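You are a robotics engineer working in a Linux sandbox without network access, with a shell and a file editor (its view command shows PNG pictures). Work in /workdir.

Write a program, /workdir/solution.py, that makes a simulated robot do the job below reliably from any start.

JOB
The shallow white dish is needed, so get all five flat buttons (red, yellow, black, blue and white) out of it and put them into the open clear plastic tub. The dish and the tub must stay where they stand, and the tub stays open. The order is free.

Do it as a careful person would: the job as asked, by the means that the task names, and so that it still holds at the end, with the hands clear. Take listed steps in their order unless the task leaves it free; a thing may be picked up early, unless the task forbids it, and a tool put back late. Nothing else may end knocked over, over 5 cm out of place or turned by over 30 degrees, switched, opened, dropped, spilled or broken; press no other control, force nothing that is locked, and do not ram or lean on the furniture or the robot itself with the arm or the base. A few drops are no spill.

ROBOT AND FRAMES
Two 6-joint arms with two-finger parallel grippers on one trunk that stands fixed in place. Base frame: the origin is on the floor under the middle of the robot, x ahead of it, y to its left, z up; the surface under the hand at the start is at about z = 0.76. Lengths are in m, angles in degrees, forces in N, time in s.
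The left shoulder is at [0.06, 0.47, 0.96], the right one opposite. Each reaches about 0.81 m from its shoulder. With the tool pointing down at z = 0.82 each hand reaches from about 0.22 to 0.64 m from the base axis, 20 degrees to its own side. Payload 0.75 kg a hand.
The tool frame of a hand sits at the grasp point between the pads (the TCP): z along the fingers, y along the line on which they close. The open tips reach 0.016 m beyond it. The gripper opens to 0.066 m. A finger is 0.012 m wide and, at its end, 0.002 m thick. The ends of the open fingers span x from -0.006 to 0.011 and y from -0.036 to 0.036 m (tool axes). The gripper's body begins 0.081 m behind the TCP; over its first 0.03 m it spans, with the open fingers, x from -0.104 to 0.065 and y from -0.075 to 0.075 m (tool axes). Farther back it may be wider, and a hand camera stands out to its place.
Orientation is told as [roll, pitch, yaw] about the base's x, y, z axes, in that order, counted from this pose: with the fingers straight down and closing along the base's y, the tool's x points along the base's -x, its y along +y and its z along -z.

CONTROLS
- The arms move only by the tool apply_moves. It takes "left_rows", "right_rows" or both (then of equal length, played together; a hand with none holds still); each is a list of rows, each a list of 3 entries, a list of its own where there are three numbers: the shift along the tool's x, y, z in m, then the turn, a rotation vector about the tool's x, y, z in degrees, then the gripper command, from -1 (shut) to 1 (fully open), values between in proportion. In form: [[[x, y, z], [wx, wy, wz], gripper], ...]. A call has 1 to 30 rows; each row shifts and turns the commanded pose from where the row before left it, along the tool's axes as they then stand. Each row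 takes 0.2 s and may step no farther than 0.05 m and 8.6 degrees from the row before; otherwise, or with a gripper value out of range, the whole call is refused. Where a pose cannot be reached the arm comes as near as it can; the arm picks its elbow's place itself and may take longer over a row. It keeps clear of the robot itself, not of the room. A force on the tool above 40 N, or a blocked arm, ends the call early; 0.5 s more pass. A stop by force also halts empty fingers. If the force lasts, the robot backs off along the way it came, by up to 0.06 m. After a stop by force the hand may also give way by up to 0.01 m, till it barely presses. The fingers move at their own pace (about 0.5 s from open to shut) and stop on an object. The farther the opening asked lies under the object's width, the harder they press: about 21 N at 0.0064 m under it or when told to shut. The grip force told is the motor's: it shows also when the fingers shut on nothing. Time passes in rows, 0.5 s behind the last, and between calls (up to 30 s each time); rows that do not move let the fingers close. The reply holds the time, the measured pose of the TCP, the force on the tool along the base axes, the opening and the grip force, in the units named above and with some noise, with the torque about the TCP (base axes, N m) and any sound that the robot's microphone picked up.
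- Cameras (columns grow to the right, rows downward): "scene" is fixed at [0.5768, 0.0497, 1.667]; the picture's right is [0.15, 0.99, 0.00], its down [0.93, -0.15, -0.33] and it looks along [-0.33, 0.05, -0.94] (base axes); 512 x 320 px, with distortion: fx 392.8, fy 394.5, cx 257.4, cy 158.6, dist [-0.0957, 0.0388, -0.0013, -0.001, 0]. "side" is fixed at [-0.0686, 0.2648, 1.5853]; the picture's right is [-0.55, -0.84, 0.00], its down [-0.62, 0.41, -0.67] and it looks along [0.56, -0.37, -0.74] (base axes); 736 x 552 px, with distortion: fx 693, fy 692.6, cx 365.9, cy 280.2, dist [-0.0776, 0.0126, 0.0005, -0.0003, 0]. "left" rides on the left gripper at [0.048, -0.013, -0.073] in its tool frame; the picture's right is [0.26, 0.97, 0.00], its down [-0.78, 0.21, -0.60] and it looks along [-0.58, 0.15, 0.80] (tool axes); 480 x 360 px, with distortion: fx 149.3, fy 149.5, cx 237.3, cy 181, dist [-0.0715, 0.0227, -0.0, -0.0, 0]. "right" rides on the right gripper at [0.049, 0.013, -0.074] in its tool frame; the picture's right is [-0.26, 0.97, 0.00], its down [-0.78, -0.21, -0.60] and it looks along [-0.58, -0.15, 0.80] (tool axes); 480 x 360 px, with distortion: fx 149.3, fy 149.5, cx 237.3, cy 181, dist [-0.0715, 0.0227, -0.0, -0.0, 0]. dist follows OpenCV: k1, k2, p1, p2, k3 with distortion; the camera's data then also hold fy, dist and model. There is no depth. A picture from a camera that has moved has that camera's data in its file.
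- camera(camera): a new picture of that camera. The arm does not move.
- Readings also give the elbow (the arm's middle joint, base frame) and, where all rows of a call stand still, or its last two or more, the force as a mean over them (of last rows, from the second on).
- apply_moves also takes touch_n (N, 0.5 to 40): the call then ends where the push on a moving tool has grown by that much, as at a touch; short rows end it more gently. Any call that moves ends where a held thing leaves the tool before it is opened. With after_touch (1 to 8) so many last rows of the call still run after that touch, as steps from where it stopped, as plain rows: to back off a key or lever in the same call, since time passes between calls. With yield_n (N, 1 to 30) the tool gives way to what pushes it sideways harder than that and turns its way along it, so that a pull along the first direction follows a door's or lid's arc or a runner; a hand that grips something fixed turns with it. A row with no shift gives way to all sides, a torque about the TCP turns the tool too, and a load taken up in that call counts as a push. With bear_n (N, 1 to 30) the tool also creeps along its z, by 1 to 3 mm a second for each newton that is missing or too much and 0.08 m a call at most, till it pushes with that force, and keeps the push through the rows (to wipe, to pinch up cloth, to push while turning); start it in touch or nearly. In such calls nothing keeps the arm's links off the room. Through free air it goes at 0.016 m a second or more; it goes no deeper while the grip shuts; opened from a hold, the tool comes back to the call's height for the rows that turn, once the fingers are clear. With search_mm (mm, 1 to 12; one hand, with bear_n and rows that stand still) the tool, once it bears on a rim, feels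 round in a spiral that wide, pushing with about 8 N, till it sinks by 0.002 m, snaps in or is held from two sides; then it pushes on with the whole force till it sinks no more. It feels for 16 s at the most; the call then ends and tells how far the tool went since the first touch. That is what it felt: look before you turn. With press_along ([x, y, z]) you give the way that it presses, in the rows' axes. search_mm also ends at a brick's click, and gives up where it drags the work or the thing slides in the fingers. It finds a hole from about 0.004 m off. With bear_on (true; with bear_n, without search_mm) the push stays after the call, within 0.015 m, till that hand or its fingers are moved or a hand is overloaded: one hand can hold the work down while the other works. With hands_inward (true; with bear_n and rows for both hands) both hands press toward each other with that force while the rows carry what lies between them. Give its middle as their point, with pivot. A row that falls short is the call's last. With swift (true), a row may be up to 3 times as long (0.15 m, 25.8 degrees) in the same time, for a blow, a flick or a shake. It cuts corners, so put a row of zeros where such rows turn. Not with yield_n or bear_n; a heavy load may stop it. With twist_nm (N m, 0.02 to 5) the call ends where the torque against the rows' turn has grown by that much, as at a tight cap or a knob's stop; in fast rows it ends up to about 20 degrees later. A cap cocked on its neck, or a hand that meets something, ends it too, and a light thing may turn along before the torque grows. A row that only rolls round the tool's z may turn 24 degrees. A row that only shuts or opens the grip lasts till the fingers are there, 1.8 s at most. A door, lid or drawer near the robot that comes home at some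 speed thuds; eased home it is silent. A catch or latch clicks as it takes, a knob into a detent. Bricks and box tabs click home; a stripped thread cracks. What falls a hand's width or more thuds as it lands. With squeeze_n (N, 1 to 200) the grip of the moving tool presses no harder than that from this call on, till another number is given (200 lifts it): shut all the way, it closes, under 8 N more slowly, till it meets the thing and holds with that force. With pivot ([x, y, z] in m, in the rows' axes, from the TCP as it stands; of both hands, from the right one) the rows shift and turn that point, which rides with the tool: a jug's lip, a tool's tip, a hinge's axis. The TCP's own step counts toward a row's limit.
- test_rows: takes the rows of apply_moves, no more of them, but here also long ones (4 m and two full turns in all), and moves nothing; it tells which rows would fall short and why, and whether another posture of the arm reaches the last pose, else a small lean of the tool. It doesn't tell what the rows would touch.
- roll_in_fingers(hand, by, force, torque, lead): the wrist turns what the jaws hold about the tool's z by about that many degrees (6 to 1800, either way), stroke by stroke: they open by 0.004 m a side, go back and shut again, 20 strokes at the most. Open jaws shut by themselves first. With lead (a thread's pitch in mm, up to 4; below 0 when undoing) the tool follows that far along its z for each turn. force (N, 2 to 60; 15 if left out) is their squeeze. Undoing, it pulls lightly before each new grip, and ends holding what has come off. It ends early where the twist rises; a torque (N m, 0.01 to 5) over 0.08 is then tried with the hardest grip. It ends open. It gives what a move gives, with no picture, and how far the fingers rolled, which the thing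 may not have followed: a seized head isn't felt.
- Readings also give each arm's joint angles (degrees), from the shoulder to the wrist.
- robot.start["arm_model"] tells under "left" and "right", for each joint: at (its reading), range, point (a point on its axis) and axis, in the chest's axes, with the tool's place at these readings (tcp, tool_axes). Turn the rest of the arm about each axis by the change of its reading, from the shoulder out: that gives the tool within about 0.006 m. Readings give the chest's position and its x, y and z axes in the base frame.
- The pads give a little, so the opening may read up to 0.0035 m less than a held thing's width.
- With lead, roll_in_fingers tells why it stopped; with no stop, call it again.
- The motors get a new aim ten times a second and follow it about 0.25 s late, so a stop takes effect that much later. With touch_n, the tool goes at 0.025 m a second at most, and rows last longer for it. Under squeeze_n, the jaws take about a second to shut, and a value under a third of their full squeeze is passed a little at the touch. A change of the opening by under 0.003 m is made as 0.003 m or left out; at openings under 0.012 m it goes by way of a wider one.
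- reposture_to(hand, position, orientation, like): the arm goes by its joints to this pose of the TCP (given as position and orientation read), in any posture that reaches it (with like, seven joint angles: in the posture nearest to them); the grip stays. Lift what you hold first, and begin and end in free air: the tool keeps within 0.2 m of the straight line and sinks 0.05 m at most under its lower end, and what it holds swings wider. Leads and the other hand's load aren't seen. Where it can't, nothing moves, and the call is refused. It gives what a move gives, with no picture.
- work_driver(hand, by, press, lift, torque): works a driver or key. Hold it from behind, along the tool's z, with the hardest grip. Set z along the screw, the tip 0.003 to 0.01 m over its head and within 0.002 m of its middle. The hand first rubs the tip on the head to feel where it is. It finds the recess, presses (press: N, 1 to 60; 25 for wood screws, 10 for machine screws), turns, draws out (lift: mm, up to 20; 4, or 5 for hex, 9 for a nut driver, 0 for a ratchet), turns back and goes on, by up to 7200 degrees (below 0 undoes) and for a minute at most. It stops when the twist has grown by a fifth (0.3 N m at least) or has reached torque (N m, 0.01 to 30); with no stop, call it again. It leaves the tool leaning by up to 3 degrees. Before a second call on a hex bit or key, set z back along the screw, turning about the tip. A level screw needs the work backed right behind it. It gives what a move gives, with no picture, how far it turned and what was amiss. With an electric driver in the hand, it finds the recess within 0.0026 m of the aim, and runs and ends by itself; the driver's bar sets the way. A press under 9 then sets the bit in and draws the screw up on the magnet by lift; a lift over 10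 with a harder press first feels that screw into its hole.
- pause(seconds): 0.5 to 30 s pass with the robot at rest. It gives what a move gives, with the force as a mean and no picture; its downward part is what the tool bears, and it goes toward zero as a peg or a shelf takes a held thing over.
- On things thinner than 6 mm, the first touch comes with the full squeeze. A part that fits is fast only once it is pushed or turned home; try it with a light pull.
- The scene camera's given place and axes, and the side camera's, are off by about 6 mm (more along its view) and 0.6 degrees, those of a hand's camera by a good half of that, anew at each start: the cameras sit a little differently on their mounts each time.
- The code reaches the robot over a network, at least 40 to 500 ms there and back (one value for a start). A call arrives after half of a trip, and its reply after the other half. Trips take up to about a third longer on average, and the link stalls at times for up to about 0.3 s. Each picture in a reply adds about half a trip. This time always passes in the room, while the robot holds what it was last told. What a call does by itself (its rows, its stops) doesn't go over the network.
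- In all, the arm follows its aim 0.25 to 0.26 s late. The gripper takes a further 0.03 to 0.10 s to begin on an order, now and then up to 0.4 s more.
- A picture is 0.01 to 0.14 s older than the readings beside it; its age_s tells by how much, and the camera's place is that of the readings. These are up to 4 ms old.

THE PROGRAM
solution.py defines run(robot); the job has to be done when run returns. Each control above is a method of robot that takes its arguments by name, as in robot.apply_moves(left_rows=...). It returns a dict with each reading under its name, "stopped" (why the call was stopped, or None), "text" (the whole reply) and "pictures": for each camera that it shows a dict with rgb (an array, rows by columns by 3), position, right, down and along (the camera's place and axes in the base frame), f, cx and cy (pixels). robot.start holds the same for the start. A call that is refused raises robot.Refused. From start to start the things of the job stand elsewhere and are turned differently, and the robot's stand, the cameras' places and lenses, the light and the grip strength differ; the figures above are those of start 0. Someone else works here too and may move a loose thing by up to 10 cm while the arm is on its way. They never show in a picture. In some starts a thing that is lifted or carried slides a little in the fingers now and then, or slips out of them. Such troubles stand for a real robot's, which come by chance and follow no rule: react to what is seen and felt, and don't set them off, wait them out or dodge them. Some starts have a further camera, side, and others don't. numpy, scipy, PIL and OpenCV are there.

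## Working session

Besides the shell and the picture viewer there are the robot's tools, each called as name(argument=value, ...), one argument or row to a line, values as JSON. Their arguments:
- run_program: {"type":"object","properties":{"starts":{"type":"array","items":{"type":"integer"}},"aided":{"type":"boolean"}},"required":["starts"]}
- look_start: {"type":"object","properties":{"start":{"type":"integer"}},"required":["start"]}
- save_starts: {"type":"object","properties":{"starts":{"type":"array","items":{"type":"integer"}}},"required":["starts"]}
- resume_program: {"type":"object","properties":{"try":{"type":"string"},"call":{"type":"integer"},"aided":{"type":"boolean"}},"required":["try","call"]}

Start 0 reads:
time: 0.0
left_position: [0.3451, 0.2373, 1.0965]
left_orientation: [0.4, 0.4, 0.0]
left_force: [1.5, 0.4, 0.3]
left_ft_torque: [0.02, 0.02, 0.0]
left_finger_gap: 0.0659
left_grasp_force: 0.0
left_joint angles: [39.3, 2.5, 0.0, 80.0, -0.1, 98.1, 39.2]
left_elbow: [0.1161, 0.4239, 1.2568]
right_position: [0.2878, -0.038, 1.0605]
right_orientation: [-0.8, 0.4, -0.1]
right_force: [-0.5, 0.6, -0.3]
right_ft_torque: [0.03, -0.04, -0.01]
right_finger_gap: 0.0659
right_grasp_force: 0.1
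right_joint angles: [62.2, 29.4, 0.0, 47.5, 0.0, 104.0, 62.2]
right_elbow: [0.1533, -0.294, 1.1918]
chest position: [-0.0001, -0.0, 0.9599]
chest axes: [[1.0, 0.0, 0.0], [0.0, 1.0, 0.0], [0.0, 0.0, 1.0]]
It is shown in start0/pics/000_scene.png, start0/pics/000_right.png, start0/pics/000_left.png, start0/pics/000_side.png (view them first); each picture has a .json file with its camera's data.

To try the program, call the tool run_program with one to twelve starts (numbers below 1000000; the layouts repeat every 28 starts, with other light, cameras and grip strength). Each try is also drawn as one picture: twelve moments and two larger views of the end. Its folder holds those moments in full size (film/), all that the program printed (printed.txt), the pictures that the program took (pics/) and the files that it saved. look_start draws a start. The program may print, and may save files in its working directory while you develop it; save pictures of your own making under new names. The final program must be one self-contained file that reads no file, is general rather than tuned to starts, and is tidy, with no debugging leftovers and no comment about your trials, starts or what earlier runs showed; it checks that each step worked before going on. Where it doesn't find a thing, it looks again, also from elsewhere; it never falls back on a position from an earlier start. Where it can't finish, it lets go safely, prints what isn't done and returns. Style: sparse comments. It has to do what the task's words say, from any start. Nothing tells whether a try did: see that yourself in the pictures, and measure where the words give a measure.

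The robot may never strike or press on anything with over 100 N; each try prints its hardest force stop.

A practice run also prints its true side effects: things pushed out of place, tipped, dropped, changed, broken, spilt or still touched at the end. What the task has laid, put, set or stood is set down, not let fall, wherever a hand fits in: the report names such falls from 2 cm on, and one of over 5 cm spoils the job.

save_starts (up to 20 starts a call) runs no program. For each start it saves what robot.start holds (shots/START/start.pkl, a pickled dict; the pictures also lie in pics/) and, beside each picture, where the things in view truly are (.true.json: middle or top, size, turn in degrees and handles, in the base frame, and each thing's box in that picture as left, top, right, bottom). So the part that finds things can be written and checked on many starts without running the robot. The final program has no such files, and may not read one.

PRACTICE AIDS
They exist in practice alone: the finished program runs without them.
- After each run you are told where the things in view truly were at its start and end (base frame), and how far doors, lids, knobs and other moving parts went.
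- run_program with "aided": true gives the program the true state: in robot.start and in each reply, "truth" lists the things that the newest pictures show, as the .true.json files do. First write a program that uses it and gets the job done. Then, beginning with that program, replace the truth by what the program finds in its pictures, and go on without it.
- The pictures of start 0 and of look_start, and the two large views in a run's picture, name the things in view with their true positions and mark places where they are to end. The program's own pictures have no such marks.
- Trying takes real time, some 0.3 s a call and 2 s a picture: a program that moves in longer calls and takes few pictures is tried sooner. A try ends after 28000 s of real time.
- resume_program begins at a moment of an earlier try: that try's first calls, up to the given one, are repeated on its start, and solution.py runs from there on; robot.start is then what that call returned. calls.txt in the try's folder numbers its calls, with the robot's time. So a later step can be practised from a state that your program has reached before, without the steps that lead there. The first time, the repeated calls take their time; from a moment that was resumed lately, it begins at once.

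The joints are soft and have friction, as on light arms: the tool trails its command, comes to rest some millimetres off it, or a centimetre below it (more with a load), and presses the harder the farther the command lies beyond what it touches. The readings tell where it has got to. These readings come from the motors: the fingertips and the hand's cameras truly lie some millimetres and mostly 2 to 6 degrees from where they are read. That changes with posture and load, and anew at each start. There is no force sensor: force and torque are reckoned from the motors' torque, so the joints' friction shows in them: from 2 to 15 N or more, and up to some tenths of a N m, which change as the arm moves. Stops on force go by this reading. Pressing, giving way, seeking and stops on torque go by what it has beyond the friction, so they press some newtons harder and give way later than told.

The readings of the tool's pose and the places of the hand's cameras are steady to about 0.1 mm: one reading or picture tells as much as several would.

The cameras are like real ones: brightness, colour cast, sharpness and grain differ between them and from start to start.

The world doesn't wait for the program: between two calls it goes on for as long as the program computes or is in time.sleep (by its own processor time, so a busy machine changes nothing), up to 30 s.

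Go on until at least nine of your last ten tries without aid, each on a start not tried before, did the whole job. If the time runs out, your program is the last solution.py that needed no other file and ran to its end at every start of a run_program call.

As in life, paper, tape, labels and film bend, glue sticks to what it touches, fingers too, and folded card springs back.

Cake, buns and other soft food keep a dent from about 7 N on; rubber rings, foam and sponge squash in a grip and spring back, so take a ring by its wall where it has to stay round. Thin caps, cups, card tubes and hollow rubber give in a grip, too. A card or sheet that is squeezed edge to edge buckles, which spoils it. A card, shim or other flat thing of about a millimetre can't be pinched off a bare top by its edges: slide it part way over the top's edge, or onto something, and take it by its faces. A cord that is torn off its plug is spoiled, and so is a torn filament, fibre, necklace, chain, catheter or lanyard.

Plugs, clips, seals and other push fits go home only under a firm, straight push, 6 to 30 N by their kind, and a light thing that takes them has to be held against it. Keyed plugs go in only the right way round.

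```bash
cd /workdir; ls -laR . | head -60; cat start0/pics/*.json; nproc; python3 -c "import cv2, scipy, numpy; print(cv2.__version__, scipy.__version__, numpy.__version__)"
```

```text
.:
total 16
drwxr-xr-x  4 agent agent 4096 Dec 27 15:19 .
drwxr-xr-x 22 root  root  4096 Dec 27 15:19 ..
drwxr-xr-x  2 agent agent 4096 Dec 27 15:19 pics
drwxr-xr-x  3 agent agent 4096 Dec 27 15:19 start0

./pics:
total 8
drwxr-xr-x 2 agent agent 4096 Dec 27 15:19 .
drwxr-xr-x 4 agent agent 4096 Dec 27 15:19 ..

./start0:
total 12
drwxr-xr-x 3 agent agent 4096 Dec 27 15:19 .
drwxr-xr-x 4 agent agent 4096 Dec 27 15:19 ..
drwxr-xr-x 2 agent agent 4096 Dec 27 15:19 pics

./start0/pics:
total 1140
drwxr-xr-x 2 agent agent   4096 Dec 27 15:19 .
drwxr-xr-x 3 agent agent   4096 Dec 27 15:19 ..
-rw-r--r-- 1 agent agent    271 Jan  1  1970 000_left.json
-rw-r--r-- 1 agent agent 211464 Jan  1  1970 000_left.png
-rw-r--r-- 1 agent agent    275 Jan  1  1970 000_right.json
-rw-r--r-- 1 agent agent 208275 Jan  1  1970 000_right.png
-rw-r--r-- 1 agent agent    274 Jan  1  1970 000_scene.json
-rw-r--r-- 1 agent agent 200077 Jan  1  1970 000_scene.png
-rw-r--r-- 1 agent agent    278 Jan  1  1970 000_side.json
-rw-r--r-- 1 agent agent 518023 Jan  1  1970 000_side.png
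{"position": [0.2986, 0.2239, 1.1704], "right": [-0.2558, 0.9667, 0.0091], "down": [0.7802, 0.2009, 0.5923], "along": [0.5708, 0.1586, -0.8057], "f": 149.3, "cx": 237.3, "cy": 181.0, "fy": 149.5, "dist": [-0.0715, 0.0227, -0.0, -0.0, 0], "model": "radial", "age_s": 0.05}{"position": [0.2394, -0.0238, 1.1353], "right": [0.2575, 0.9661, -0.0148], "down": [0.7799, -0.1987, 0.5935], "along": [0.5705, -0.1645, -0.8047], "f": 149.3, "cx": 237.3, "cy": 181.0, "fy": 149.5, "dist": [-0.0715, 0.0227, -0.0, -0.0, 0], "model": "radial", "age_s": 0.024}{"position": [0.5768, 0.0497, 1.667], "right": [0.1542, 0.988, 0.0], "down": [0.9315, -0.1454, -0.3334], "along": [-0.3294, 0.0514, -0.9428], "f": 392.8, "cx": 257.4, "cy": 158.6, "fy": 394.5, "dist": [-0.0957, 0.0388, -0.0013, -0.001, 0], "model": "radial", "age_s": 0.037}{"position": [-0.0686, 0.2648, 1.5853], "right": [-0.5483, -0.8363, 0.0], "down": [-0.6227, 0.4083, -0.6675], "along": [0.5582, -0.366, -0.7446], "f": 693.0, "cx": 365.9, "cy": 280.2, "fy": 692.6, "dist": [-0.0776, 0.0126, 0.0005, -0.0003, 0], "model": "radial", "age_s": 0.055}2
4.12.0 1.16.1 2.3.5
```

View /workdir/start0/pics/000_scene.png

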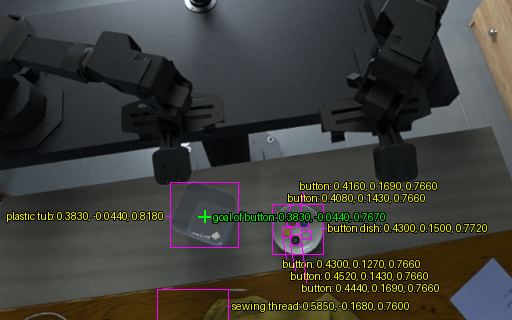

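View /workdir/start0/pics/000_side.png

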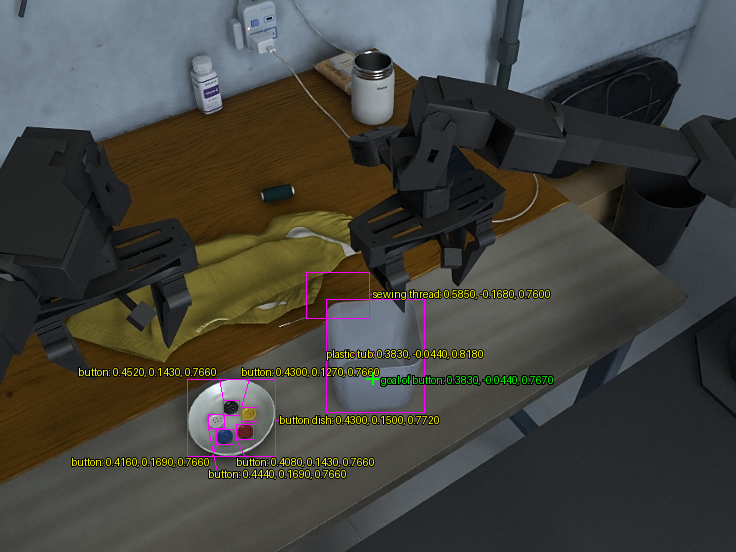

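View /workdir/start0/pics/000_right.png

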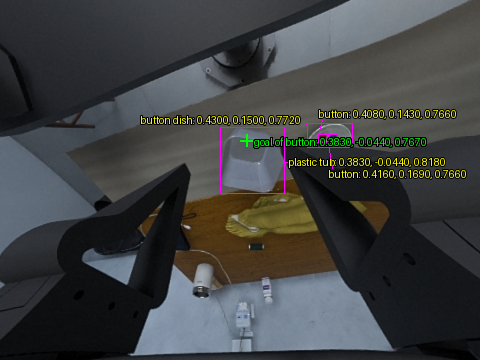

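View /workdir/start0/pics/000_left.png

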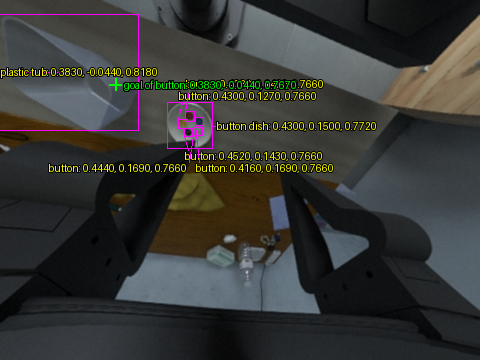

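save_starts(
  starts=[0,1,2,3,4,5,6,7,8,9,10,11,12,13,14,15,16,17,18,19],
)

```text
shots/0: start.pkl, pics/000_scene.true.json, pics/000_right.true.json, pics/000_left.true.json, pics/000_side.true.json
shots/1: start.pkl, pics/000_scene.true.json, pics/000_right.true.json, pics/000_left.true.json, pics/000_side.true.json
shots/2: start.pkl, pics/000_scene.true.json, pics/000_right.true.json, pics/000_left.true.json, pics/000_side.true.json
shots/3: start.pkl, pics/000_scene.true.json, pics/000_right.true.json, pics/000_left.true.json, pics/000_side.true.json
shots/4: start.pkl, pics/000_scene.true.json, pics/000_right.true.json, pics/000_left.true.json, pics/000_side.true.json
shots/5: start.pkl, pics/000_scene.true.json, pics/000_right.true.json, pics/000_left.true.json, pics/000_side.true.json
shots/6: start.pkl, pics/000_scene.true.json, pics/000_right.true.json, pics/000_left.true.json, pics/000_side.true.json
shots/7: start.pkl, pics/000_scene.true.json, pics/000_right.true.json, pics/000_left.true.json, pics/000_side.true.json
shots/8: start.pkl, pics/000_scene.true.json, pics/000_right.true.json, pics/000_left.true.json, pics/000_side.true.json
shots/9: start.pkl, pics/000_scene.true.json, pics/000_right.true.json, pics/000_left.true.json, pics/000_side.true.json
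shots/10: start.pkl, pics/000_scene.true.json, pics/000_right.true.json, pics/000_left.true.json, pics/000_side.true.json
shots/11: start.pkl, pics/000_scene.true.json, pics/000_right.true.json, pics/000_left.true.json, pics/000_side.true.json
shots/12: start.pkl, pics/000_scene.true.json, pics/000_right.true.json, pics/000_left.true.json, pics/000_side.true.json
shots/13: start.pkl, pics/000_scene.true.json, pics/000_right.true.json, pics/000_left.true.json, pics/000_side.true.json
shots/14: start.pkl, pics/000_scene.true.json, pics/000_right.true.json, pics/000_left.true.json, pics/000_side.true.json
shots/15: start.pkl, pics/000_scene.true.json, pics/000_right.true.json, pics/000_left.true.json, pics/000_side.true.json
shots/16: start.pkl, pics/000_scene.true.json, pics/000_right.true.json, pics/000_left.true.json, pics/000_side.true.json
shots/17: start.pkl, pics/000_scene.true.json, pics/000_right.true.json, pics/000_left.true.json, pics/000_side.true.json
shots/18: start.pkl, pics/000_scene.true.json, pics/000_right.true.json, pics/000_left.true.json, pics/000_side.true.json
shots/19: start.pkl, pics/000_scene.true.json, pics/000_right.true.json, pics/000_left.true.json, pics/000_side.true.json
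```

```bash
cd /workdir; ls shots/0 shots/0/pics; cat shots/0/pics/000_scene.true.json; echo; cat shots/0/pics/000_side.true.json; python3 -c "
import pickle
s=pickle.load(open('shots/0/start.pkl','rb'))
for k,v in s.items():
    if k=='pictures':
        for c,p in v.items():
            print(c,{a:(b.shape if hasattr(b,'shape') and b.ndim>1 else b) for a,b in p.items()})
    else: print(repr(k),v)
"
```

```text
shots/0:
pics
start.pkl

shots/0/pics:
000_left.json
000_left.png
000_left.true.json
000_right.json
000_right.png
000_right.true.json
000_scene.json
000_scene.png
000_scene.true.json
000_side.json
000_side.png
000_side.true.json
{"time_s": 0.0, "things": [{"name": "button", "centre": [0.43, 0.127, 0.766], "size": [0.022, 0.021, 0.004], "yaw": -90.0, "tilt": 0, "foot_top_z": [0.764, 0.768], "box": [282, 227, 291, 237]}, {"name": "plastic tub", "centre": [0.383, -0.044, 0.818], "size": [0.112, 0.12, 0.116], "yaw": 152.0, "tilt": 0, "foot_top_z": [0.76, 0.876], "box": [170, 182, 238, 247]}, {"name": "button", "centre": [0.408, 0.143, 0.766], "size": [0.022, 0.021, 0.004], "yaw": -90.0, "tilt": 0, "foot_top_z": [0.764, 0.768], "box": [287, 216, 296, 226]}, {"name": "button", "centre": [0.452, 0.143, 0.766], "size": [0.022, 0.021, 0.004], "yaw": -90.0, "tilt": 0, "foot_top_z": [0.764, 0.768], "box": [290, 235, 301, 245]}, {"name": "button", "centre": [0.416, 0.169, 0.766], "size": [0.022, 0.021, 0.004], "yaw": -90.0, "tilt": 0, "foot_top_z": [0.764, 0.768], "box": [299, 218, 308, 227]}, {"name": "button", "centre": [0.444, 0.169, 0.766], "size": [0.022, 0.021, 0.004], "yaw": -90.0, "tilt": 0, "foot_top_z": [0.764, 0.768], "box": [301, 230, 311, 239]}, {"name": "button dish", "centre": [0.43, 0.15, 0.772], "size": [0.116, 0.113, 0.023], "yaw": -90.0, "tilt": 0, "foot_top_z":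 [0.76, 0.783], "box": [272, 204, 323, 254]}, {"name": "sewing thread", "centre": [0.585, -0.168, 0.76], "corners": [[0.643, -0.309, 0.76], [0.537, -0.024, 0.76], [0.537, -0.024, 0.76], [0.643, -0.309, 0.76]], "top_z": 0.76, "box": [157, 289, 228, 326]}]}
{"time_s": 0.0, "things": [{"name": "button", "centre": [0.43, 0.127, 0.766], "size": [0.022, 0.021, 0.004], "yaw": -90.0, "tilt": 0, "foot_top_z": [0.764, 0.768], "box": [241, 407, 257, 421]}, {"name": "plastic tub", "centre": [0.383, -0.044, 0.818], "size": [0.112, 0.12, 0.116], "yaw": 152.0, "tilt": 0, "foot_top_z": [0.76, 0.876], "box": [326, 299, 424, 412]}, {"name": "button", "centre": [0.408, 0.143, 0.766], "size": [0.022, 0.021, 0.004], "yaw": -90.0, "tilt": 0, "foot_top_z": [0.764, 0.768], "box": [236, 424, 253, 439]}, {"name": "button", "centre": [0.452, 0.143, 0.766], "size": [0.022, 0.021, 0.004], "yaw": -90.0, "tilt": 0, "foot_top_z": [0.764, 0.768], "box": [223, 400, 239, 415]}, {"name": "button", "centre": [0.416, 0.169, 0.766], "size": [0.022, 0.021, 0.004], "yaw": -90.0, "tilt": 0, "foot_top_z": [0.764, 0.768], "box": [216, 429, 233, 444]}, {"name": "button", "centre": [0.444, 0.169, 0.766], "size": [0.022, 0.021, 0.004], "yaw": -90.0, "tilt": 0, "foot_top_z": [0.764, 0.768], "box": [208, 414, 224, 428]}, {"name": "button dish", "centre": [0.43, 0.15, 0.772], "size": [0.116, 0.113, 0.023], "yaw": -90.0, "tilt": 0, "foot_top_z": [0.76, 0.783], "box": [187, 379, 275, 456]}, {"name": "sewing thread", "centre": [0.585, -0.168, 0.76], "corners": [[0.643, -0.309, 0.76], [0.537, -0.024, 0.76], [0.537, -0.024, 0.76], [0.643, -0.309, 0.76]], "top_z": 0.76, "box": [306, 272, 369, 318]}]}'stopped' None
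'text' time: 0.0
left_position: [0.3451, 0.2373, 1.0965]
left_orientation: [0.4, 0.4, 0.0]
left_force: [1.5, 0.4, 0.3]
left_ft_torque: [0.02, 0.02, 0.0]
left_finger_gap: 0.0659
left_grasp_force: 0.0
left_joint angles: [39.3, 2.5, 0.0, 80.0, -0.1, 98.1, 39.2]
left_elbow: [0.1161, 0.4239, 1.2568]
right_position: [0.2878, -0.038, 1.0605]
right_orientation: [-0.8, 0.4, -0.1]
right_force: [-0.5, 0.6, -0.3]
right_ft_torque: [0.03, -0.04, -0.01]
right_finger_gap: 0.0659
right_grasp_force: 0.1
right_joint angles: [62.2, 29.4, 0.0, 47.5, 0.0, 104.0, 62.2]
right_elbow: [0.1533, -0.294, 1.1918]
chest position: [-0.0001, -0.0, 0.9599]
chest axes: [[1.0, 0.0, 0.0], [0.0, 1.0, 0.0], [0.0, 0.0, 1.0]]
'time' 0.0
'left_position' [0.3451, 0.2373, 1.0965]
'left_orientation' [0.4, 0.4, 0.0]
'left_force' [1.5, 0.4, 0.3]
'left_ft_torque' [0.02, 0.02, 0.0]
'left_finger_gap' 0.0659
'left_grasp_force' 0.0
'left_joint angles' [39.3, 2.5, 0.0, 80.0, -0.1, 98.1, 39.2]
'left_elbow' [0.1161, 0.4239, 1.2568]
'right_position' [0.2878, -0.038, 1.0605]
'right_orientation' [-0.8, 0.4, -0.1]
'right_force' [-0.5, 0.6, -0.3]
'right_ft_torque' [0.03, -0.04, -0.01]
'right_finger_gap' 0.0659
'right_grasp_force' 0.1
'right_joint angles' [62.2, 29.4, 0.0, 47.5, 0.0, 104.0, 62.2]
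'right_elbow' [0.1533, -0.294, 1.1918]
'chest position' [-0.0001, -0.0, 0.9599]
'chest axes' [[1.0, 0.0, 0.0], [0.0, 1.0, 0.0], [0.0, 0.0, 1.0]]
scene {'position': array([0.5768, 0.0497, 1.667 ]), 'right': array([0.1542, 0.988 , 0.    ]), 'down': array([ 0.9315, -0.1454, -0.3334]), 'along': array([-0.3294,  0.0514, -0.9428]), 'f': 392.8, 'cx': 257.4, 'cy': 158.6, 'fy': 394.5, 'dist': array([-0.0957,  0.0388, -0.0013, -0.001 ,  0.    ]), 'model': 'radial', 'age_s': 0.037, 'rgb': (320, 512, 3)}
right {'position': array([ 0.2394, -0.0238,  1.1353]), 'right': array([ 0.2575,  0.9661, -0.0148]), 'down': array([ 0.7799, -0.1987,  0.5935]), 'along': array([ 0.5705, -0.1645, -0.8047]), 'f': 149.3, 'cx': 237.3, 'cy': 181.0, 'fy': 149.5, 'dist': array([-0.0715,  0.0227, -0.    , -0.    ,  0.    ]), 'model': 'radial', 'age_s': 0.024, 'rgb': (360, 480, 3)}
left {'position': array([0.2986, 0.2239, 1.1704]), 'right': array([-0.2558,  0.9667,  0.0091]), 'down': array([0.7802, 0.2009, 0.5923]), 'along': array([ 0.5708,  0.1586, -0.8057]), 'f': 149.3, 'cx': 237.3, 'cy': 181.0, 'fy': 149.5, 'dist': array([-0.0715,  0.0227, -0.    , -0.    ,  0.    ]), 'model': 'radial', 'age_s': 0.05, 'rgb': (360, 480, 3)}
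side {'position': array([-0.0686,  0.2648,  1.5853]), 'right': array([-0.5483, -0.8363,  0.    ]), 'down': array([-0.6227,  0.4083, -0.6675]), 'along': array([ 0.5582, -0.366 , -0.7446]), 'f': 693.0, 'cx': 365.9, 'cy': 280.2, 'fy': 692.6, 'dist': array([-0.0776,  0.0126,  0.0005, -0.0003,  0.    ]), 'model': 'radial', 'age_s': 0.055, 'rgb': (552, 736, 3)}
'arm_model' {'left': {'at': [39.26, 2.51, 0.0, 80.01, -0.08, 98.09, 39.23], 'range': [[-175.0, 175.0], [-104.0, 70.0], [0.0, 0.0], [2.0, 178.0], [-175.0, 175.0], [-105.0, 126.0], [-175.0, 175.0]], 'point': [[0.06, 0.47, -0.048], [0.06, 0.47, 0.0], [0.06, 0.47, 0.0], [0.1162, 0.424, 0.2971], [0.2698, 0.2986, 0.3231], [0.3466, 0.2358, 0.3362], [0.3458, 0.2366, 0.2314]], 'axis': [[0.0, 0.0, -1.0], [0.6328, 0.7743, 0.0], [0.0, 0.0, 0.0], [0.6328, 0.7743, 0.0], [-0.7677, 0.6274, -0.1302], [0.6327, 0.7744, 0.0014], [0.0073, -0.0078, 0.9999]], 'slides': [False, False, False, False, False, False, False], 'tcp': [0.3452, 0.2374, 0.1364], 'tool_axes': [[-1.0, -0.0004, 0.0065], [-0.0004, 1.0, 0.0079], [-0.0066, 0.0078, -0.9999]]}, 'right': {'at': [62.2, 29.39, 0.0, 47.52, 0.02, 103.96, 62.21], 'range': [[-175.0, 175.0], [-104.0, 70.0], [0.0, 0.0], [2.0, 178.0], [-175.0, 175.0], [-105.0, 126.0], [-175.0, 175.0]], 'point': [[0.06, -0.47, -0.0481], [0.06, -0.47, 0.0], [0.06, -0.47, 0.0], [0.1529, -0.2939, 0.2322], [0.2437, -0.1216, 0.2775], [0.2892, -0.0354, 0.3001], [0.2884, -0.0368, 0.1954]], 'axis': [[0.0, 0.0, 1.0], [-0.8846, 0.4664, 0.0], [0.0, 0.0, 0.0], [-0.8846, 0.4664, 0.0], [0.4543, 0.8616, 0.2265], [-0.8846, 0.4664, 0.0003], [-0.0073, -0.0132, -0.9999]], 'slides': [False, False, False, False, False, False, False], 'tcp': [0.2878, -0.038, 0.1004], 'tool_axes': [[-1.0, 0.0011, 0.0065], [0.001, 0.9999, -0.0132], [-0.0065, -0.0132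, -0.9999]]}}
```

save_starts(
  starts=[20,21,22,23,24,25,26,27,28,29,30,31,32,33,34,35,36,37,38,39],
)

```text
shots/20: start.pkl, pics/000_scene.true.json, pics/000_right.true.json, pics/000_left.true.json, pics/000_side.true.json
shots/21: start.pkl, pics/000_scene.true.json, pics/000_right.true.json, pics/000_left.true.json, pics/000_side.true.json
shots/22: start.pkl, pics/000_scene.true.json, pics/000_right.true.json, pics/000_left.true.json, pics/000_side.true.json
shots/23: start.pkl, pics/000_scene.true.json, pics/000_right.true.json, pics/000_left.true.json, pics/000_side.true.json
shots/24: start.pkl, pics/000_scene.true.json, pics/000_right.true.json, pics/000_left.true.json, pics/000_side.true.json
shots/25: start.pkl, pics/000_scene.true.json, pics/000_right.true.json, pics/000_left.true.json, pics/000_side.true.json
shots/26: start.pkl, pics/000_scene.true.json, pics/000_right.true.json, pics/000_left.true.json, pics/000_side.true.json
shots/27: start.pkl, pics/000_scene.true.json, pics/000_right.true.json, pics/000_left.true.json, pics/000_side.true.json
shots/28: start.pkl, pics/000_scene.true.json, pics/000_right.true.json, pics/000_left.true.json, pics/000_side.true.json
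shots/29: start.pkl, pics/000_scene.true.json, pics/000_right.true.json, pics/000_left.true.json, pics/000_side.true.json
shots/30: start.pkl, pics/000_scene.true.json, pics/000_right.true.json, pics/000_left.true.json, pics/000_side.true.json
shots/31: start.pkl, pics/000_scene.true.json, pics/000_right.true.json, pics/000_left.true.json, pics/000_side.true.json
shots/32: start.pkl, pics/000_scene.true.json, pics/000_right.true.json, pics/000_left.true.json, pics/000_side.true.json
shots/33: start.pkl, pics/000_scene.true.json, pics/000_right.true.json, pics/000_left.true.json, pics/000_side.true.json
shots/34: start.pkl, pics/000_scene.true.json, pics/000_right.true.json, pics/000_left.true.json, pics/000_side.true.json
shots/35: start.pkl, pics/000_scene.true.json, pics/000_right.true.json, pics/000_left.true.json, pics/000_side.true.json
shots/36: start.pkl, pics/000_scene.true.json, pics/000_right.true.json, pics/000_left.true.json, pics/000_side.true.json
shots/37: start.pkl, pics/000_scene.true.json, pics/000_right.true.json, pics/000_left.true.json, pics/000_side.true.json
shots/38: start.pkl, pics/000_scene.true.json, pics/000_right.true.json, pics/000_left.true.json, pics/000_side.true.json
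shots/39: start.pkl, pics/000_scene.true.json, pics/000_right.true.json, pics/000_left.true.json, pics/000_side.true.json
```

```bash
cd /workdir; mkdir -p dev; cat > dev/summ.py <<'E'
import pickle, json, glob, numpy as np, cv2
for i in range(40):
    s=pickle.load(open(f'shots/{i}/start.pkl','rb'))
    th={}
    for f in glob.glob(f'shots/{i}/pics/*.true.json'):
        for t in json.load(open(f))['things']:
            th[(t['name'],tuple(t['centre']))]=t
    out=f"{i:2d} {list(s['pictures'])} L{s['left_position']} R{s['right_position']}\n"
    for t in th.values():
        if t['name'] in('button dish','plastic tub'): out+=f"    {t['name']} {t['centre']} {t['size']} {t['yaw']} {t['foot_top_z']}\n"
    d=[t for t in th.values() if t['name']=='button dish']
    b=[t for t in th.values() if t['name']=='button']
    if d: out+='    '+' '.join(str(np.round((np.array(t['centre'])-d[0]['centre'])*1000).astype(int)) for t in b)+f" {set(tuple(t['size']) for t in b)}"
    out+=' '+str(set(t['name'] for t in th.values())-{'button','button dish','plastic tub'})
    print(out)
E
python3 dev/summ.py
python3 - <<'E'
import pickle, numpy as np, cv2
for k in range(2):
    ims=[]
    for i in range(k*16,k*16+16):
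        s=pickle.load(open(f'/workdir/shots/{i}/start.pkl','rb'))
        im=s['pictures']['scene']['rgb'][:,:,::-1].copy()
        cv2.putText(im,str(i),(5,20),0,0.7,(0,255,255),2); ims.append(im)
    cv2.imwrite(f'/workdir/dev/sheet{k}.png',np.vstack([np.hstack(ims[r*4:r*4+4]) for r in range(4)]))
E
```

```text
 0 ['scene', 'right', 'left', 'side'] L[0.3451, 0.2373, 1.0965] R[0.2878, -0.038, 1.0605]
    plastic tub [0.383, -0.044, 0.818] [0.112, 0.12, 0.116] 152.0 [0.76, 0.876]
    button dish [0.43, 0.15, 0.772] [0.116, 0.113, 0.023] -90.0 [0.76, 0.783]
    [  0 -23  -6] [-22  -7  -6] [22 -7 -6] [-14  19  -6] [14 19 -6] {(0.022, 0.021, 0.004)} {'sewing thread'}
 1 ['scene', 'right', 'left', 'side'] L[0.3516, 0.226, 1.0623] R[0.2848, -0.0542, 1.0606]
    plastic tub [0.379, -0.107, 0.818] [0.112, 0.12, 0.116] 132.0 [0.76, 0.876]
    button dish [0.43, 0.15, 0.772] [0.116, 0.113, 0.023] -90.0 [0.76, 0.783]
    [  0 -23  -6] [-22  -7  -6] [22 -7 -6] [-14  19  -6] [14 19 -6] {(0.022, 0.021, 0.004)} {'threaded needle', 'sewing thread'}
 2 ['scene', 'right', 'left', 'side'] L[0.2981, 0.1914, 1.1116] R[0.2847, -0.0536, 1.0608]
    plastic tub [0.368, -0.209, 0.818] [0.112, 0.12, 0.116] 32.0 [0.76, 0.876]
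    button dish [0.38, 0.1, 0.772] [0.116, 0.113, 0.023] -90.0 [0.76, 0.783]
    [  0 -23  -6] [-22  -7  -6] [22 -7 -6] [-14  19  -6] [14 19 -6] {(0.022, 0.021, 0.004)} {'sewing thread'}
 3 ['scene', 'right', 'left', 'side'] L[0.2713, 0.1035, 1.0614] R[0.3106, -0.17, 1.0621]
    plastic tub [0.318, -0.183, 0.818] [0.112, 0.12, 0.116] -14.0 [0.76, 0.876]
    button dish [0.38, 0.0, 0.772] [0.116, 0.113, 0.023] -90.0 [0.76, 0.783]
    [  0 -23  -6] [-22  -7  -6] [22 -7 -6] [-14  19  -6] [14 19 -6] {(0.022, 0.021, 0.004)} {'threaded needle', 'sewing thread', 'pair of shorts'}
 4 ['scene', 'right', 'left', 'side'] L[0.3992, 0.2645, 1.0629] R[0.2826, -0.0635, 1.062]
    plastic tub [0.406, -0.053, 0.818] [0.112, 0.12, 0.116] 52.0 [0.76, 0.876]
    button dish [0.43, 0.15, 0.772] [0.116, 0.113, 0.023] -90.0 [0.76, 0.783]
    [  0 -23  -6] [-22  -7  -6] [22 -7 -6] [-14  19  -6] [14 19 -6] {(0.022, 0.021, 0.004)} {'sewing thread'}
 5 ['scene', 'right', 'left', 'side'] L[0.2661, 0.1163, 1.1031] R[0.3205, -0.15, 1.0625]
    plastic tub [0.355, -0.17, 0.818] [0.112, 0.12, 0.116] 117.0 [0.76, 0.876]
    button dish [0.38, 0.0, 0.772] [0.116, 0.113, 0.023] -90.0 [0.76, 0.783]
    [  0 -23  -6] [-22  -7  -6] [22 -7 -6] [-14  19  -6] [14 19 -6] {(0.022, 0.021, 0.004)} {'threaded needle', 'sewing thread', 'pair of shorts'}
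 6 ['scene', 'right', 'left', 'side'] L[0.3124, 0.1678, 1.0621] R[0.2872, -0.0426, 1.0811]
    plastic tub [0.39, -0.133, 0.818] [0.112, 0.12, 0.116] 7.0 [0.76, 0.876]
    button dish [0.38, 0.1, 0.772] [0.116, 0.113, 0.023] -90.0 [0.76, 0.783]
    [  0 -23  -6] [-22  -7  -6] [22 -7 -6] [-14  19  -6] [14 19 -6] {(0.022, 0.021, 0.004)} {'threaded needle', 'sewing thread'}
 7 ['scene', 'right', 'left', 'side'] L[0.3236, 0.2655, 1.1125] R[0.2866, -0.0422, 1.0609]
    plastic tub [0.305, -0.032, 0.818] [0.112, 0.12, 0.116] 55.0 [0.76, 0.876]
    button dish [0.43, 0.15, 0.772] [0.116, 0.113, 0.023] -90.0 [0.76, 0.783]
    [  0 -23  -6] [-22  -7  -6] [22 -7 -6] [-14  19  -6] [14 19 -6] {(0.022, 0.021, 0.004)} {'threaded needle', 'sewing thread'}
 8 ['scene', 'right', 'left', 'side'] L[0.2827, 0.0657, 1.0614] R[0.2613, -0.1266, 1.1052]
    plastic tub [0.414, -0.219, 0.818] [0.112, 0.12, 0.116] -81.0 [0.76, 0.876]
    button dish [0.38, 0.0, 0.772] [0.116, 0.113, 0.023] -90.0 [0.76, 0.783]
    [  0 -23  -6] [-22  -7  -6] [22 -7 -6] [-14  19  -6] [14 19 -6] {(0.022, 0.021, 0.004)} set()
 9 ['scene', 'right', 'left', 'side'] L[0.2621, 0.1246, 1.1184] R[0.2678, -0.112, 1.106]
    plastic tub [0.442, -0.102, 0.818] [0.112, 0.12, 0.116] -52.0 [0.76, 0.876]
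    button dish [0.43, 0.05, 0.772] [0.116, 0.113, 0.023] -90.0 [0.76, 0.783]
    [  0 -23  -6] [-22  -7  -6] [22 -7 -6] [-14  19  -6] [14 19 -6] {(0.022, 0.021, 0.004)} set()
10 ['scene', 'right', 'left', 'side'] L[0.2698, 0.1056, 1.0624] R[0.2639, -0.1204, 1.1102]
    plastic tub [0.412, -0.158, 0.818] [0.112, 0.12, 0.116] -175.0 [0.76, 0.876]
    button dish [0.43, 0.05, 0.772] [0.116, 0.113, 0.023] -90.0 [0.76, 0.783]
    [  0 -23  -6] [-22  -7  -6] [22 -7 -6] [-14  19  -6] [14 19 -6] {(0.022, 0.021, 0.004)} {'threaded needle'}
11 ['scene', 'right', 'left', 'side'] L[0.3609, 0.212, 1.063] R[0.2824, -0.0666, 1.0856]
    plastic tub [0.397, -0.061, 0.818] [0.112, 0.12, 0.116] -178.0 [0.76, 0.876]
    button dish [0.38, 0.1, 0.772] [0.116, 0.113, 0.023] -90.0 [0.76, 0.783]
    [  0 -23  -6] [-22  -7  -6] [22 -7 -6] [-14  19  -6] [14 19 -6] {(0.022, 0.021, 0.004)} {'sewing thread', 'pair of shorts'}
12 ['scene', 'right', 'left', 'side'] L[0.3077, 0.1764, 1.0627] R[0.2785, -0.0813, 1.0618]
    plastic tub [0.325, -0.09, 0.818] [0.112, 0.12, 0.116] 141.0 [0.76, 0.876]
    button dish [0.38, 0.1, 0.772] [0.116, 0.113, 0.023] -90.0 [0.76, 0.783]
    [  0 -23  -6] [-22  -7  -6] [22 -7 -6] [-14  19  -6] [14 19 -6] {(0.022, 0.021, 0.004)} {'sewing thread'}
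13 ['scene', 'right', 'left', 'side'] L[0.2789, 0.2189, 1.1445] R[0.2892, -0.0168, 1.0605]
    plastic tub [0.306, -0.101, 0.818] [0.112, 0.12, 0.116] -71.0 [0.76, 0.876]
    button dish [0.43, 0.15, 0.772] [0.116, 0.113, 0.023] -90.0 [0.76, 0.783]
    [  0 -23  -6] [-22  -7  -6] [22 -7 -6] [-14  19  -6] [14 19 -6] {(0.022, 0.021, 0.004)} {'threaded needle', 'sewing thread'}
14 ['scene', 'right', 'left', 'side'] L[0.3319, 0.2558, 1.1126] R[0.2862, -0.046, 1.061]
    plastic tub [0.416, -0.081, 0.818] [0.112, 0.12, 0.116] 164.0 [0.76, 0.876]
    button dish [0.43, 0.15, 0.772] [0.116, 0.113, 0.023] -90.0 [0.76, 0.783]
    [  0 -23  -6] [-22  -7  -6] [22 -7 -6] [-14  19  -6] [14 19 -6] {(0.022, 0.021, 0.004)} {'sewing thread'}
15 ['scene', 'right', 'left', 'side'] L[0.3261, 0.2623, 1.1159] R[0.2796, -0.0763, 1.0964]
    plastic tub [0.345, -0.096, 0.818] [0.112, 0.12, 0.116] -120.0 [0.76, 0.876]
    button dish [0.38, 0.1, 0.772] [0.116, 0.113, 0.023] -90.0 [0.76, 0.783]
    [  0 -23  -6] [-22  -7  -6] [22 -7 -6] [-14  19  -6] [14 19 -6] {(0.022, 0.021, 0.004)} {'sewing thread'}
16 ['scene', 'right', 'left', 'side'] L[0.3135, 0.1659, 1.0622] R[0.2814, -0.0699, 1.061]
    plastic tub [0.366, -0.107, 0.818] [0.112, 0.12, 0.116] 92.0 [0.76, 0.876]
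    button dish [0.38, 0.1, 0.772] [0.116, 0.113, 0.023] -90.0 [0.76, 0.783]
    [  0 -23  -6] [-22  -7  -6] [22 -7 -6] [-14  19  -6] [14 19 -6] {(0.022, 0.021, 0.004)} {'threaded needle', 'sewing thread'}
17 ['scene', 'right', 'left', 'side'] L[0.2706, 0.2295, 1.1645] R[0.287, -0.0405, 1.0615]
    plastic tub [0.399, -0.139, 0.818] [0.112, 0.12, 0.116] 64.0 [0.76, 0.876]
    button dish [0.43, 0.15, 0.772] [0.116, 0.113, 0.023] -90.0 [0.76, 0.783]
    [  0 -23  -6] [-22  -7  -6] [22 -7 -6] [-14  19  -6] [14 19 -6] {(0.022, 0.021, 0.004)} {'sewing thread'}
18 ['scene', 'right', 'left', 'side'] L[0.2802, 0.0751, 1.0616] R[0.2932, -0.1988, 1.1395]
    plastic tub [0.351, -0.237, 0.818] [0.112, 0.12, 0.116] -81.0 [0.76, 0.876]
    button dish [0.38, 0.0, 0.772] [0.116, 0.113, 0.023] -90.0 [0.76, 0.783]
    [  0 -23  -6] [-22  -7  -6] [22 -7 -6] [-14  19  -6] [14 19 -6] {(0.022, 0.021, 0.004)} set()
19 ['scene', 'right', 'left', 'side'] L[0.3093, 0.2822, 1.1268] R[0.2876, -0.0394, 1.0609]
    plastic tub [0.454, -0.102, 0.818] [0.112, 0.12, 0.116] -57.0 [0.76, 0.876]
    button dish [0.48, 0.2, 0.772] [0.116, 0.113, 0.023] -90.0 [0.76, 0.783]
    [  0 -23  -6] [-22  -7  -6] [22 -7 -6] [-14  19  -6] [14 19 -6] {(0.022, 0.021, 0.004)} set()
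20 ['scene', 'right', 'left', 'side'] L[0.3135, 0.1648, 1.0619] R[0.2749, -0.0924, 1.0617]
    plastic tub [0.378, -0.061, 0.818] [0.112, 0.12, 0.116] 165.0 [0.76, 0.876]
    button dish [0.43, 0.1, 0.772] [0.116, 0.113, 0.023] -90.0 [0.76, 0.783]
    [  0 -23  -6] [-22  -7  -6] [22 -7 -6] [-14  19  -6] [14 19 -6] {(0.022, 0.021, 0.004)} {'sewing thread'}
21 ['scene', 'right', 'left', 'side'] L[0.3614, 0.2116, 1.0616] R[0.2715, -0.1016, 1.0622]
    plastic tub [0.364, -0.105, 0.818] [0.112, 0.12, 0.116] 152.0 [0.76, 0.876]
    button dish [0.43, 0.05, 0.772] [0.116, 0.113, 0.023] -90.0 [0.76, 0.783]
    [  0 -23  -6] [-22  -7  -6] [22 -7 -6] [-14  19  -6] [14 19 -6] {(0.022, 0.021, 0.004)} set()
22 ['scene', 'right', 'left', 'side'] L[0.3229, 0.267, 1.1284] R[0.2879, -0.0321, 1.0606]
    plastic tub [0.356, -0.131, 0.818] [0.112, 0.12, 0.116] 60.0 [0.76, 0.876]
    button dish [0.38, 0.15, 0.772] [0.116, 0.113, 0.023] -90.0 [0.76, 0.783]
    [  0 -23  -6] [-22  -7  -6] [22 -7 -6] [-14  19  -6] [14 19 -6] {(0.022, 0.021, 0.004)} {'sewing thread'}
23 ['scene', 'right', 'left', 'side'] L[0.3054, 0.1803, 1.1167] R[0.2865, -0.044, 1.0878]
    plastic tub [0.371, -0.105, 0.818] [0.112, 0.12, 0.116] -119.0 [0.76, 0.876]
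    button dish [0.38, 0.1, 0.772] [0.116, 0.113, 0.023] -90.0 [0.76, 0.783]
    [  0 -23  -6] [-22  -7  -6] [22 -7 -6] [-14  19  -6] [14 19 -6] {(0.022, 0.021, 0.004)} {'sewing thread'}
24 ['scene', 'right', 'left', 'side'] L[0.35, 0.2301, 1.0629] R[0.2865, -0.0457, 1.061]
    plastic tub [0.37, -0.055, 0.818] [0.112, 0.12, 0.116] -130.0 [0.76, 0.876]
    button dish [0.43, 0.15, 0.772] [0.116, 0.113, 0.023] -90.0 [0.76, 0.783]
    [  0 -23  -6] [-22  -7  -6] [22 -7 -6] [-14  19  -6] [14 19 -6] {(0.022, 0.021, 0.004)} {'sewing thread'}
25 ['scene', 'right', 'left', 'side'] L[0.3014, 0.187, 1.094] R[0.2882, -0.0314, 1.0606]
    plastic tub [0.443, -0.145, 0.818] [0.112, 0.12, 0.116] -41.0 [0.76, 0.876]
    button dish [0.43, 0.15, 0.772] [0.116, 0.113, 0.023] -90.0 [0.76, 0.783]
    [  0 -23  -6] [-22  -7  -6] [22 -7 -6] [-14  19  -6] [14 19 -6] {(0.022, 0.021, 0.004)} {'sewing thread'}
26 ['scene', 'right', 'left', 'side'] L[0.3108, 0.1699, 1.0625] R[0.2855, -0.0518, 1.0614]
    plastic tub [0.344, -0.097, 0.818] [0.112, 0.12, 0.116] -10.0 [0.76, 0.876]
    button dish [0.38, 0.1, 0.772] [0.116, 0.113, 0.023] -90.0 [0.76, 0.783]
    [  0 -23  -6] [-22  -7  -6] [22 -7 -6] [-14  19  -6] [14 19 -6] {(0.022, 0.021, 0.004)} {'threaded needle', 'sewing thread'}
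27 ['scene', 'right', 'left', 'side'] L[0.3103, 0.1714, 1.0626] R[0.2673, -0.1122, 1.0978]
    plastic tub [0.453, -0.173, 0.818] [0.112, 0.12, 0.116] 12.0 [0.76, 0.876]
    button dish [0.43, 0.05, 0.772] [0.116, 0.113, 0.023] -90.0 [0.76, 0.783]
    [  0 -23  -6] [-22  -7  -6] [22 -7 -6] [-14  19  -6] [14 19 -6] {(0.022, 0.021, 0.004)} set()
28 ['scene', 'right', 'left', 'side'] L[0.3197, 0.3099, 1.0877] R[0.2898, -0.0129, 1.0599]
    plastic tub [0.383, -0.044, 0.818] [0.112, 0.12, 0.116] 152.0 [0.76, 0.876]
    button dish [0.43, 0.15, 0.772] [0.116, 0.113, 0.023] -90.0 [0.76, 0.783]
    [  0 -23  -6] [-22  -7  -6] [22 -7 -6] [-14  19  -6] [14 19 -6] {(0.022, 0.021, 0.004)} {'sewing thread'}
29 ['scene', 'right', 'left', 'side'] L[0.3678, 0.3082, 1.0629] R[0.2836, -0.0611, 1.0951]
    plastic tub [0.379, -0.107, 0.818] [0.112, 0.12, 0.116] 132.0 [0.76, 0.876]
    button dish [0.43, 0.15, 0.772] [0.116, 0.113, 0.023] -90.0 [0.76, 0.783]
    [  0 -23  -6] [-22  -7  -6] [22 -7 -6] [-14  19  -6] [14 19 -6] {(0.022, 0.021, 0.004)} {'threaded needle'}
30 ['scene', 'right', 'left', 'side'] L[0.263, 0.1224, 1.0865] R[0.2791, -0.0788, 1.0612]
    plastic tub [0.368, -0.209, 0.818] [0.112, 0.12, 0.116] 32.0 [0.76, 0.876]
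    button dish [0.38, 0.1, 0.772] [0.116, 0.113, 0.023] -90.0 [0.76, 0.783]
    [  0 -23  -6] [-22  -7  -6] [22 -7 -6] [-14  19  -6] [14 19 -6] {(0.022, 0.021, 0.004)} {'threaded needle', 'sewing thread'}
31 ['scene', 'right', 'left', 'side'] L[0.2654, 0.1177, 1.0961] R[0.3118, -0.1686, 1.0618]
    plastic tub [0.318, -0.183, 0.818] [0.112, 0.12, 0.116] -14.0 [0.76, 0.876]
    button dish [0.38, 0.0, 0.772] [0.116, 0.113, 0.023] -90.0 [0.76, 0.783]
    [  0 -23  -6] [-22  -7  -6] [22 -7 -6] [-14  19  -6] [14 19 -6] {(0.022, 0.021, 0.004)} {'sewing thread', 'pair of shorts'}
32 ['scene', 'right', 'left', 'side'] L[0.3924, 0.3578, 1.0634] R[0.29, -0.0105, 1.0632]
    plastic tub [0.406, -0.053, 0.818] [0.112, 0.12, 0.116] 52.0 [0.76, 0.876]
    button dish [0.43, 0.15, 0.772] [0.116, 0.113, 0.023] -90.0 [0.76, 0.783]
    [  0 -23  -6] [-22  -7  -6] [22 -7 -6] [-14  19  -6] [14 19 -6] {(0.022, 0.021, 0.004)} set()
33 ['scene', 'right', 'left', 'side'] L[0.2784, 0.0816, 1.0615] R[0.3003, -0.1878, 1.1213]
    plastic tub [0.355, -0.17, 0.818] [0.112, 0.12, 0.116] 117.0 [0.76, 0.876]
    button dish [0.38, 0.0, 0.772] [0.116, 0.113, 0.023] -90.0 [0.76, 0.783]
    [  0 -23  -6] [-22  -7  -6] [22 -7 -6] [-14  19  -6] [14 19 -6] {(0.022, 0.021, 0.004)} {'sewing thread'}
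34 ['scene', 'right', 'left', 'side'] L[0.4053, 0.3039, 1.0626] R[0.2849, -0.0545, 1.0609]
    plastic tub [0.39, -0.133, 0.818] [0.112, 0.12, 0.116] 7.0 [0.76, 0.876]
    button dish [0.38, 0.1, 0.772] [0.116, 0.113, 0.023] -90.0 [0.76, 0.783]
    [  0 -23  -6] [-22  -7  -6] [22 -7 -6] [-14  19  -6] [14 19 -6] {(0.022, 0.021, 0.004)} {'handwritten list', 'sewing thread'}
35 ['scene', 'right', 'left', 'side'] L[0.277, 0.2214, 1.1498] R[0.2898, -0.0076, 1.0607]
    plastic tub [0.305, -0.032, 0.818] [0.112, 0.12, 0.116] 55.0 [0.76, 0.876]
    button dish [0.43, 0.15, 0.772] [0.116, 0.113, 0.023] -90.0 [0.76, 0.783]
    [  0 -23  -6] [-22  -7  -6] [22 -7 -6] [-14  19  -6] [14 19 -6] {(0.022, 0.021, 0.004)} {'threaded needle'}
36 ['scene', 'right', 'left', 'side'] L[0.2742, 0.095, 1.0615] R[0.2976, -0.193, 1.1397]
    plastic tub [0.414, -0.219, 0.818] [0.112, 0.12, 0.116] -81.0 [0.76, 0.876]
    button dish [0.38, 0.0, 0.772] [0.116, 0.113, 0.023] -90.0 [0.76, 0.783]
    [  0 -23  -6] [-22  -7  -6] [22 -7 -6] [-14  19  -6] [14 19 -6] {(0.022, 0.021, 0.004)} {'threaded needle'}
37 ['scene', 'right', 'left', 'side'] L[0.306, 0.1796, 1.1201] R[0.32, -0.1523, 1.0623]
    plastic tub [0.442, -0.102, 0.818] [0.112, 0.12, 0.116] -52.0 [0.76, 0.876]
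    button dish [0.43, 0.05, 0.772] [0.116, 0.113, 0.023] -90.0 [0.76, 0.783]
    [  0 -23  -6] [-22  -7  -6] [22 -7 -6] [-14  19  -6] [14 19 -6] {(0.022, 0.021, 0.004)} {'threaded needle', 'sewing thread'}
38 ['scene', 'right', 'left', 'side'] L[0.3152, 0.1621, 1.0999] R[0.3195, -0.1521, 1.0615]
    plastic tub [0.412, -0.158, 0.818] [0.112, 0.12, 0.116] -175.0 [0.76, 0.876]
    button dish [0.43, 0.05, 0.772] [0.116, 0.113, 0.023] -90.0 [0.76, 0.783]
    [  0 -23  -6] [-22  -7  -6] [22 -7 -6] [-14  19  -6] [14 19 -6] {(0.022, 0.021, 0.004)} {'threaded needle', 'sewing thread'}
39 ['scene', 'right', 'left', 'side'] L[0.2763, 0.222, 1.1435] R[0.2769, -0.0861, 1.0616]
    plastic tub [0.397, -0.061, 0.818] [0.112, 0.12, 0.116] -178.0 [0.76, 0.876]
    button dish [0.38, 0.1, 0.772] [0.116, 0.113, 0.023] -90.0 [0.76, 0.783]
    [  0 -23  -6] [-22  -7  -6] [22 -7 -6] [-14  19  -6] [14 19 -6] {(0.022, 0.021, 0.004)} {'threaded needle', 'sewing thread'}
```

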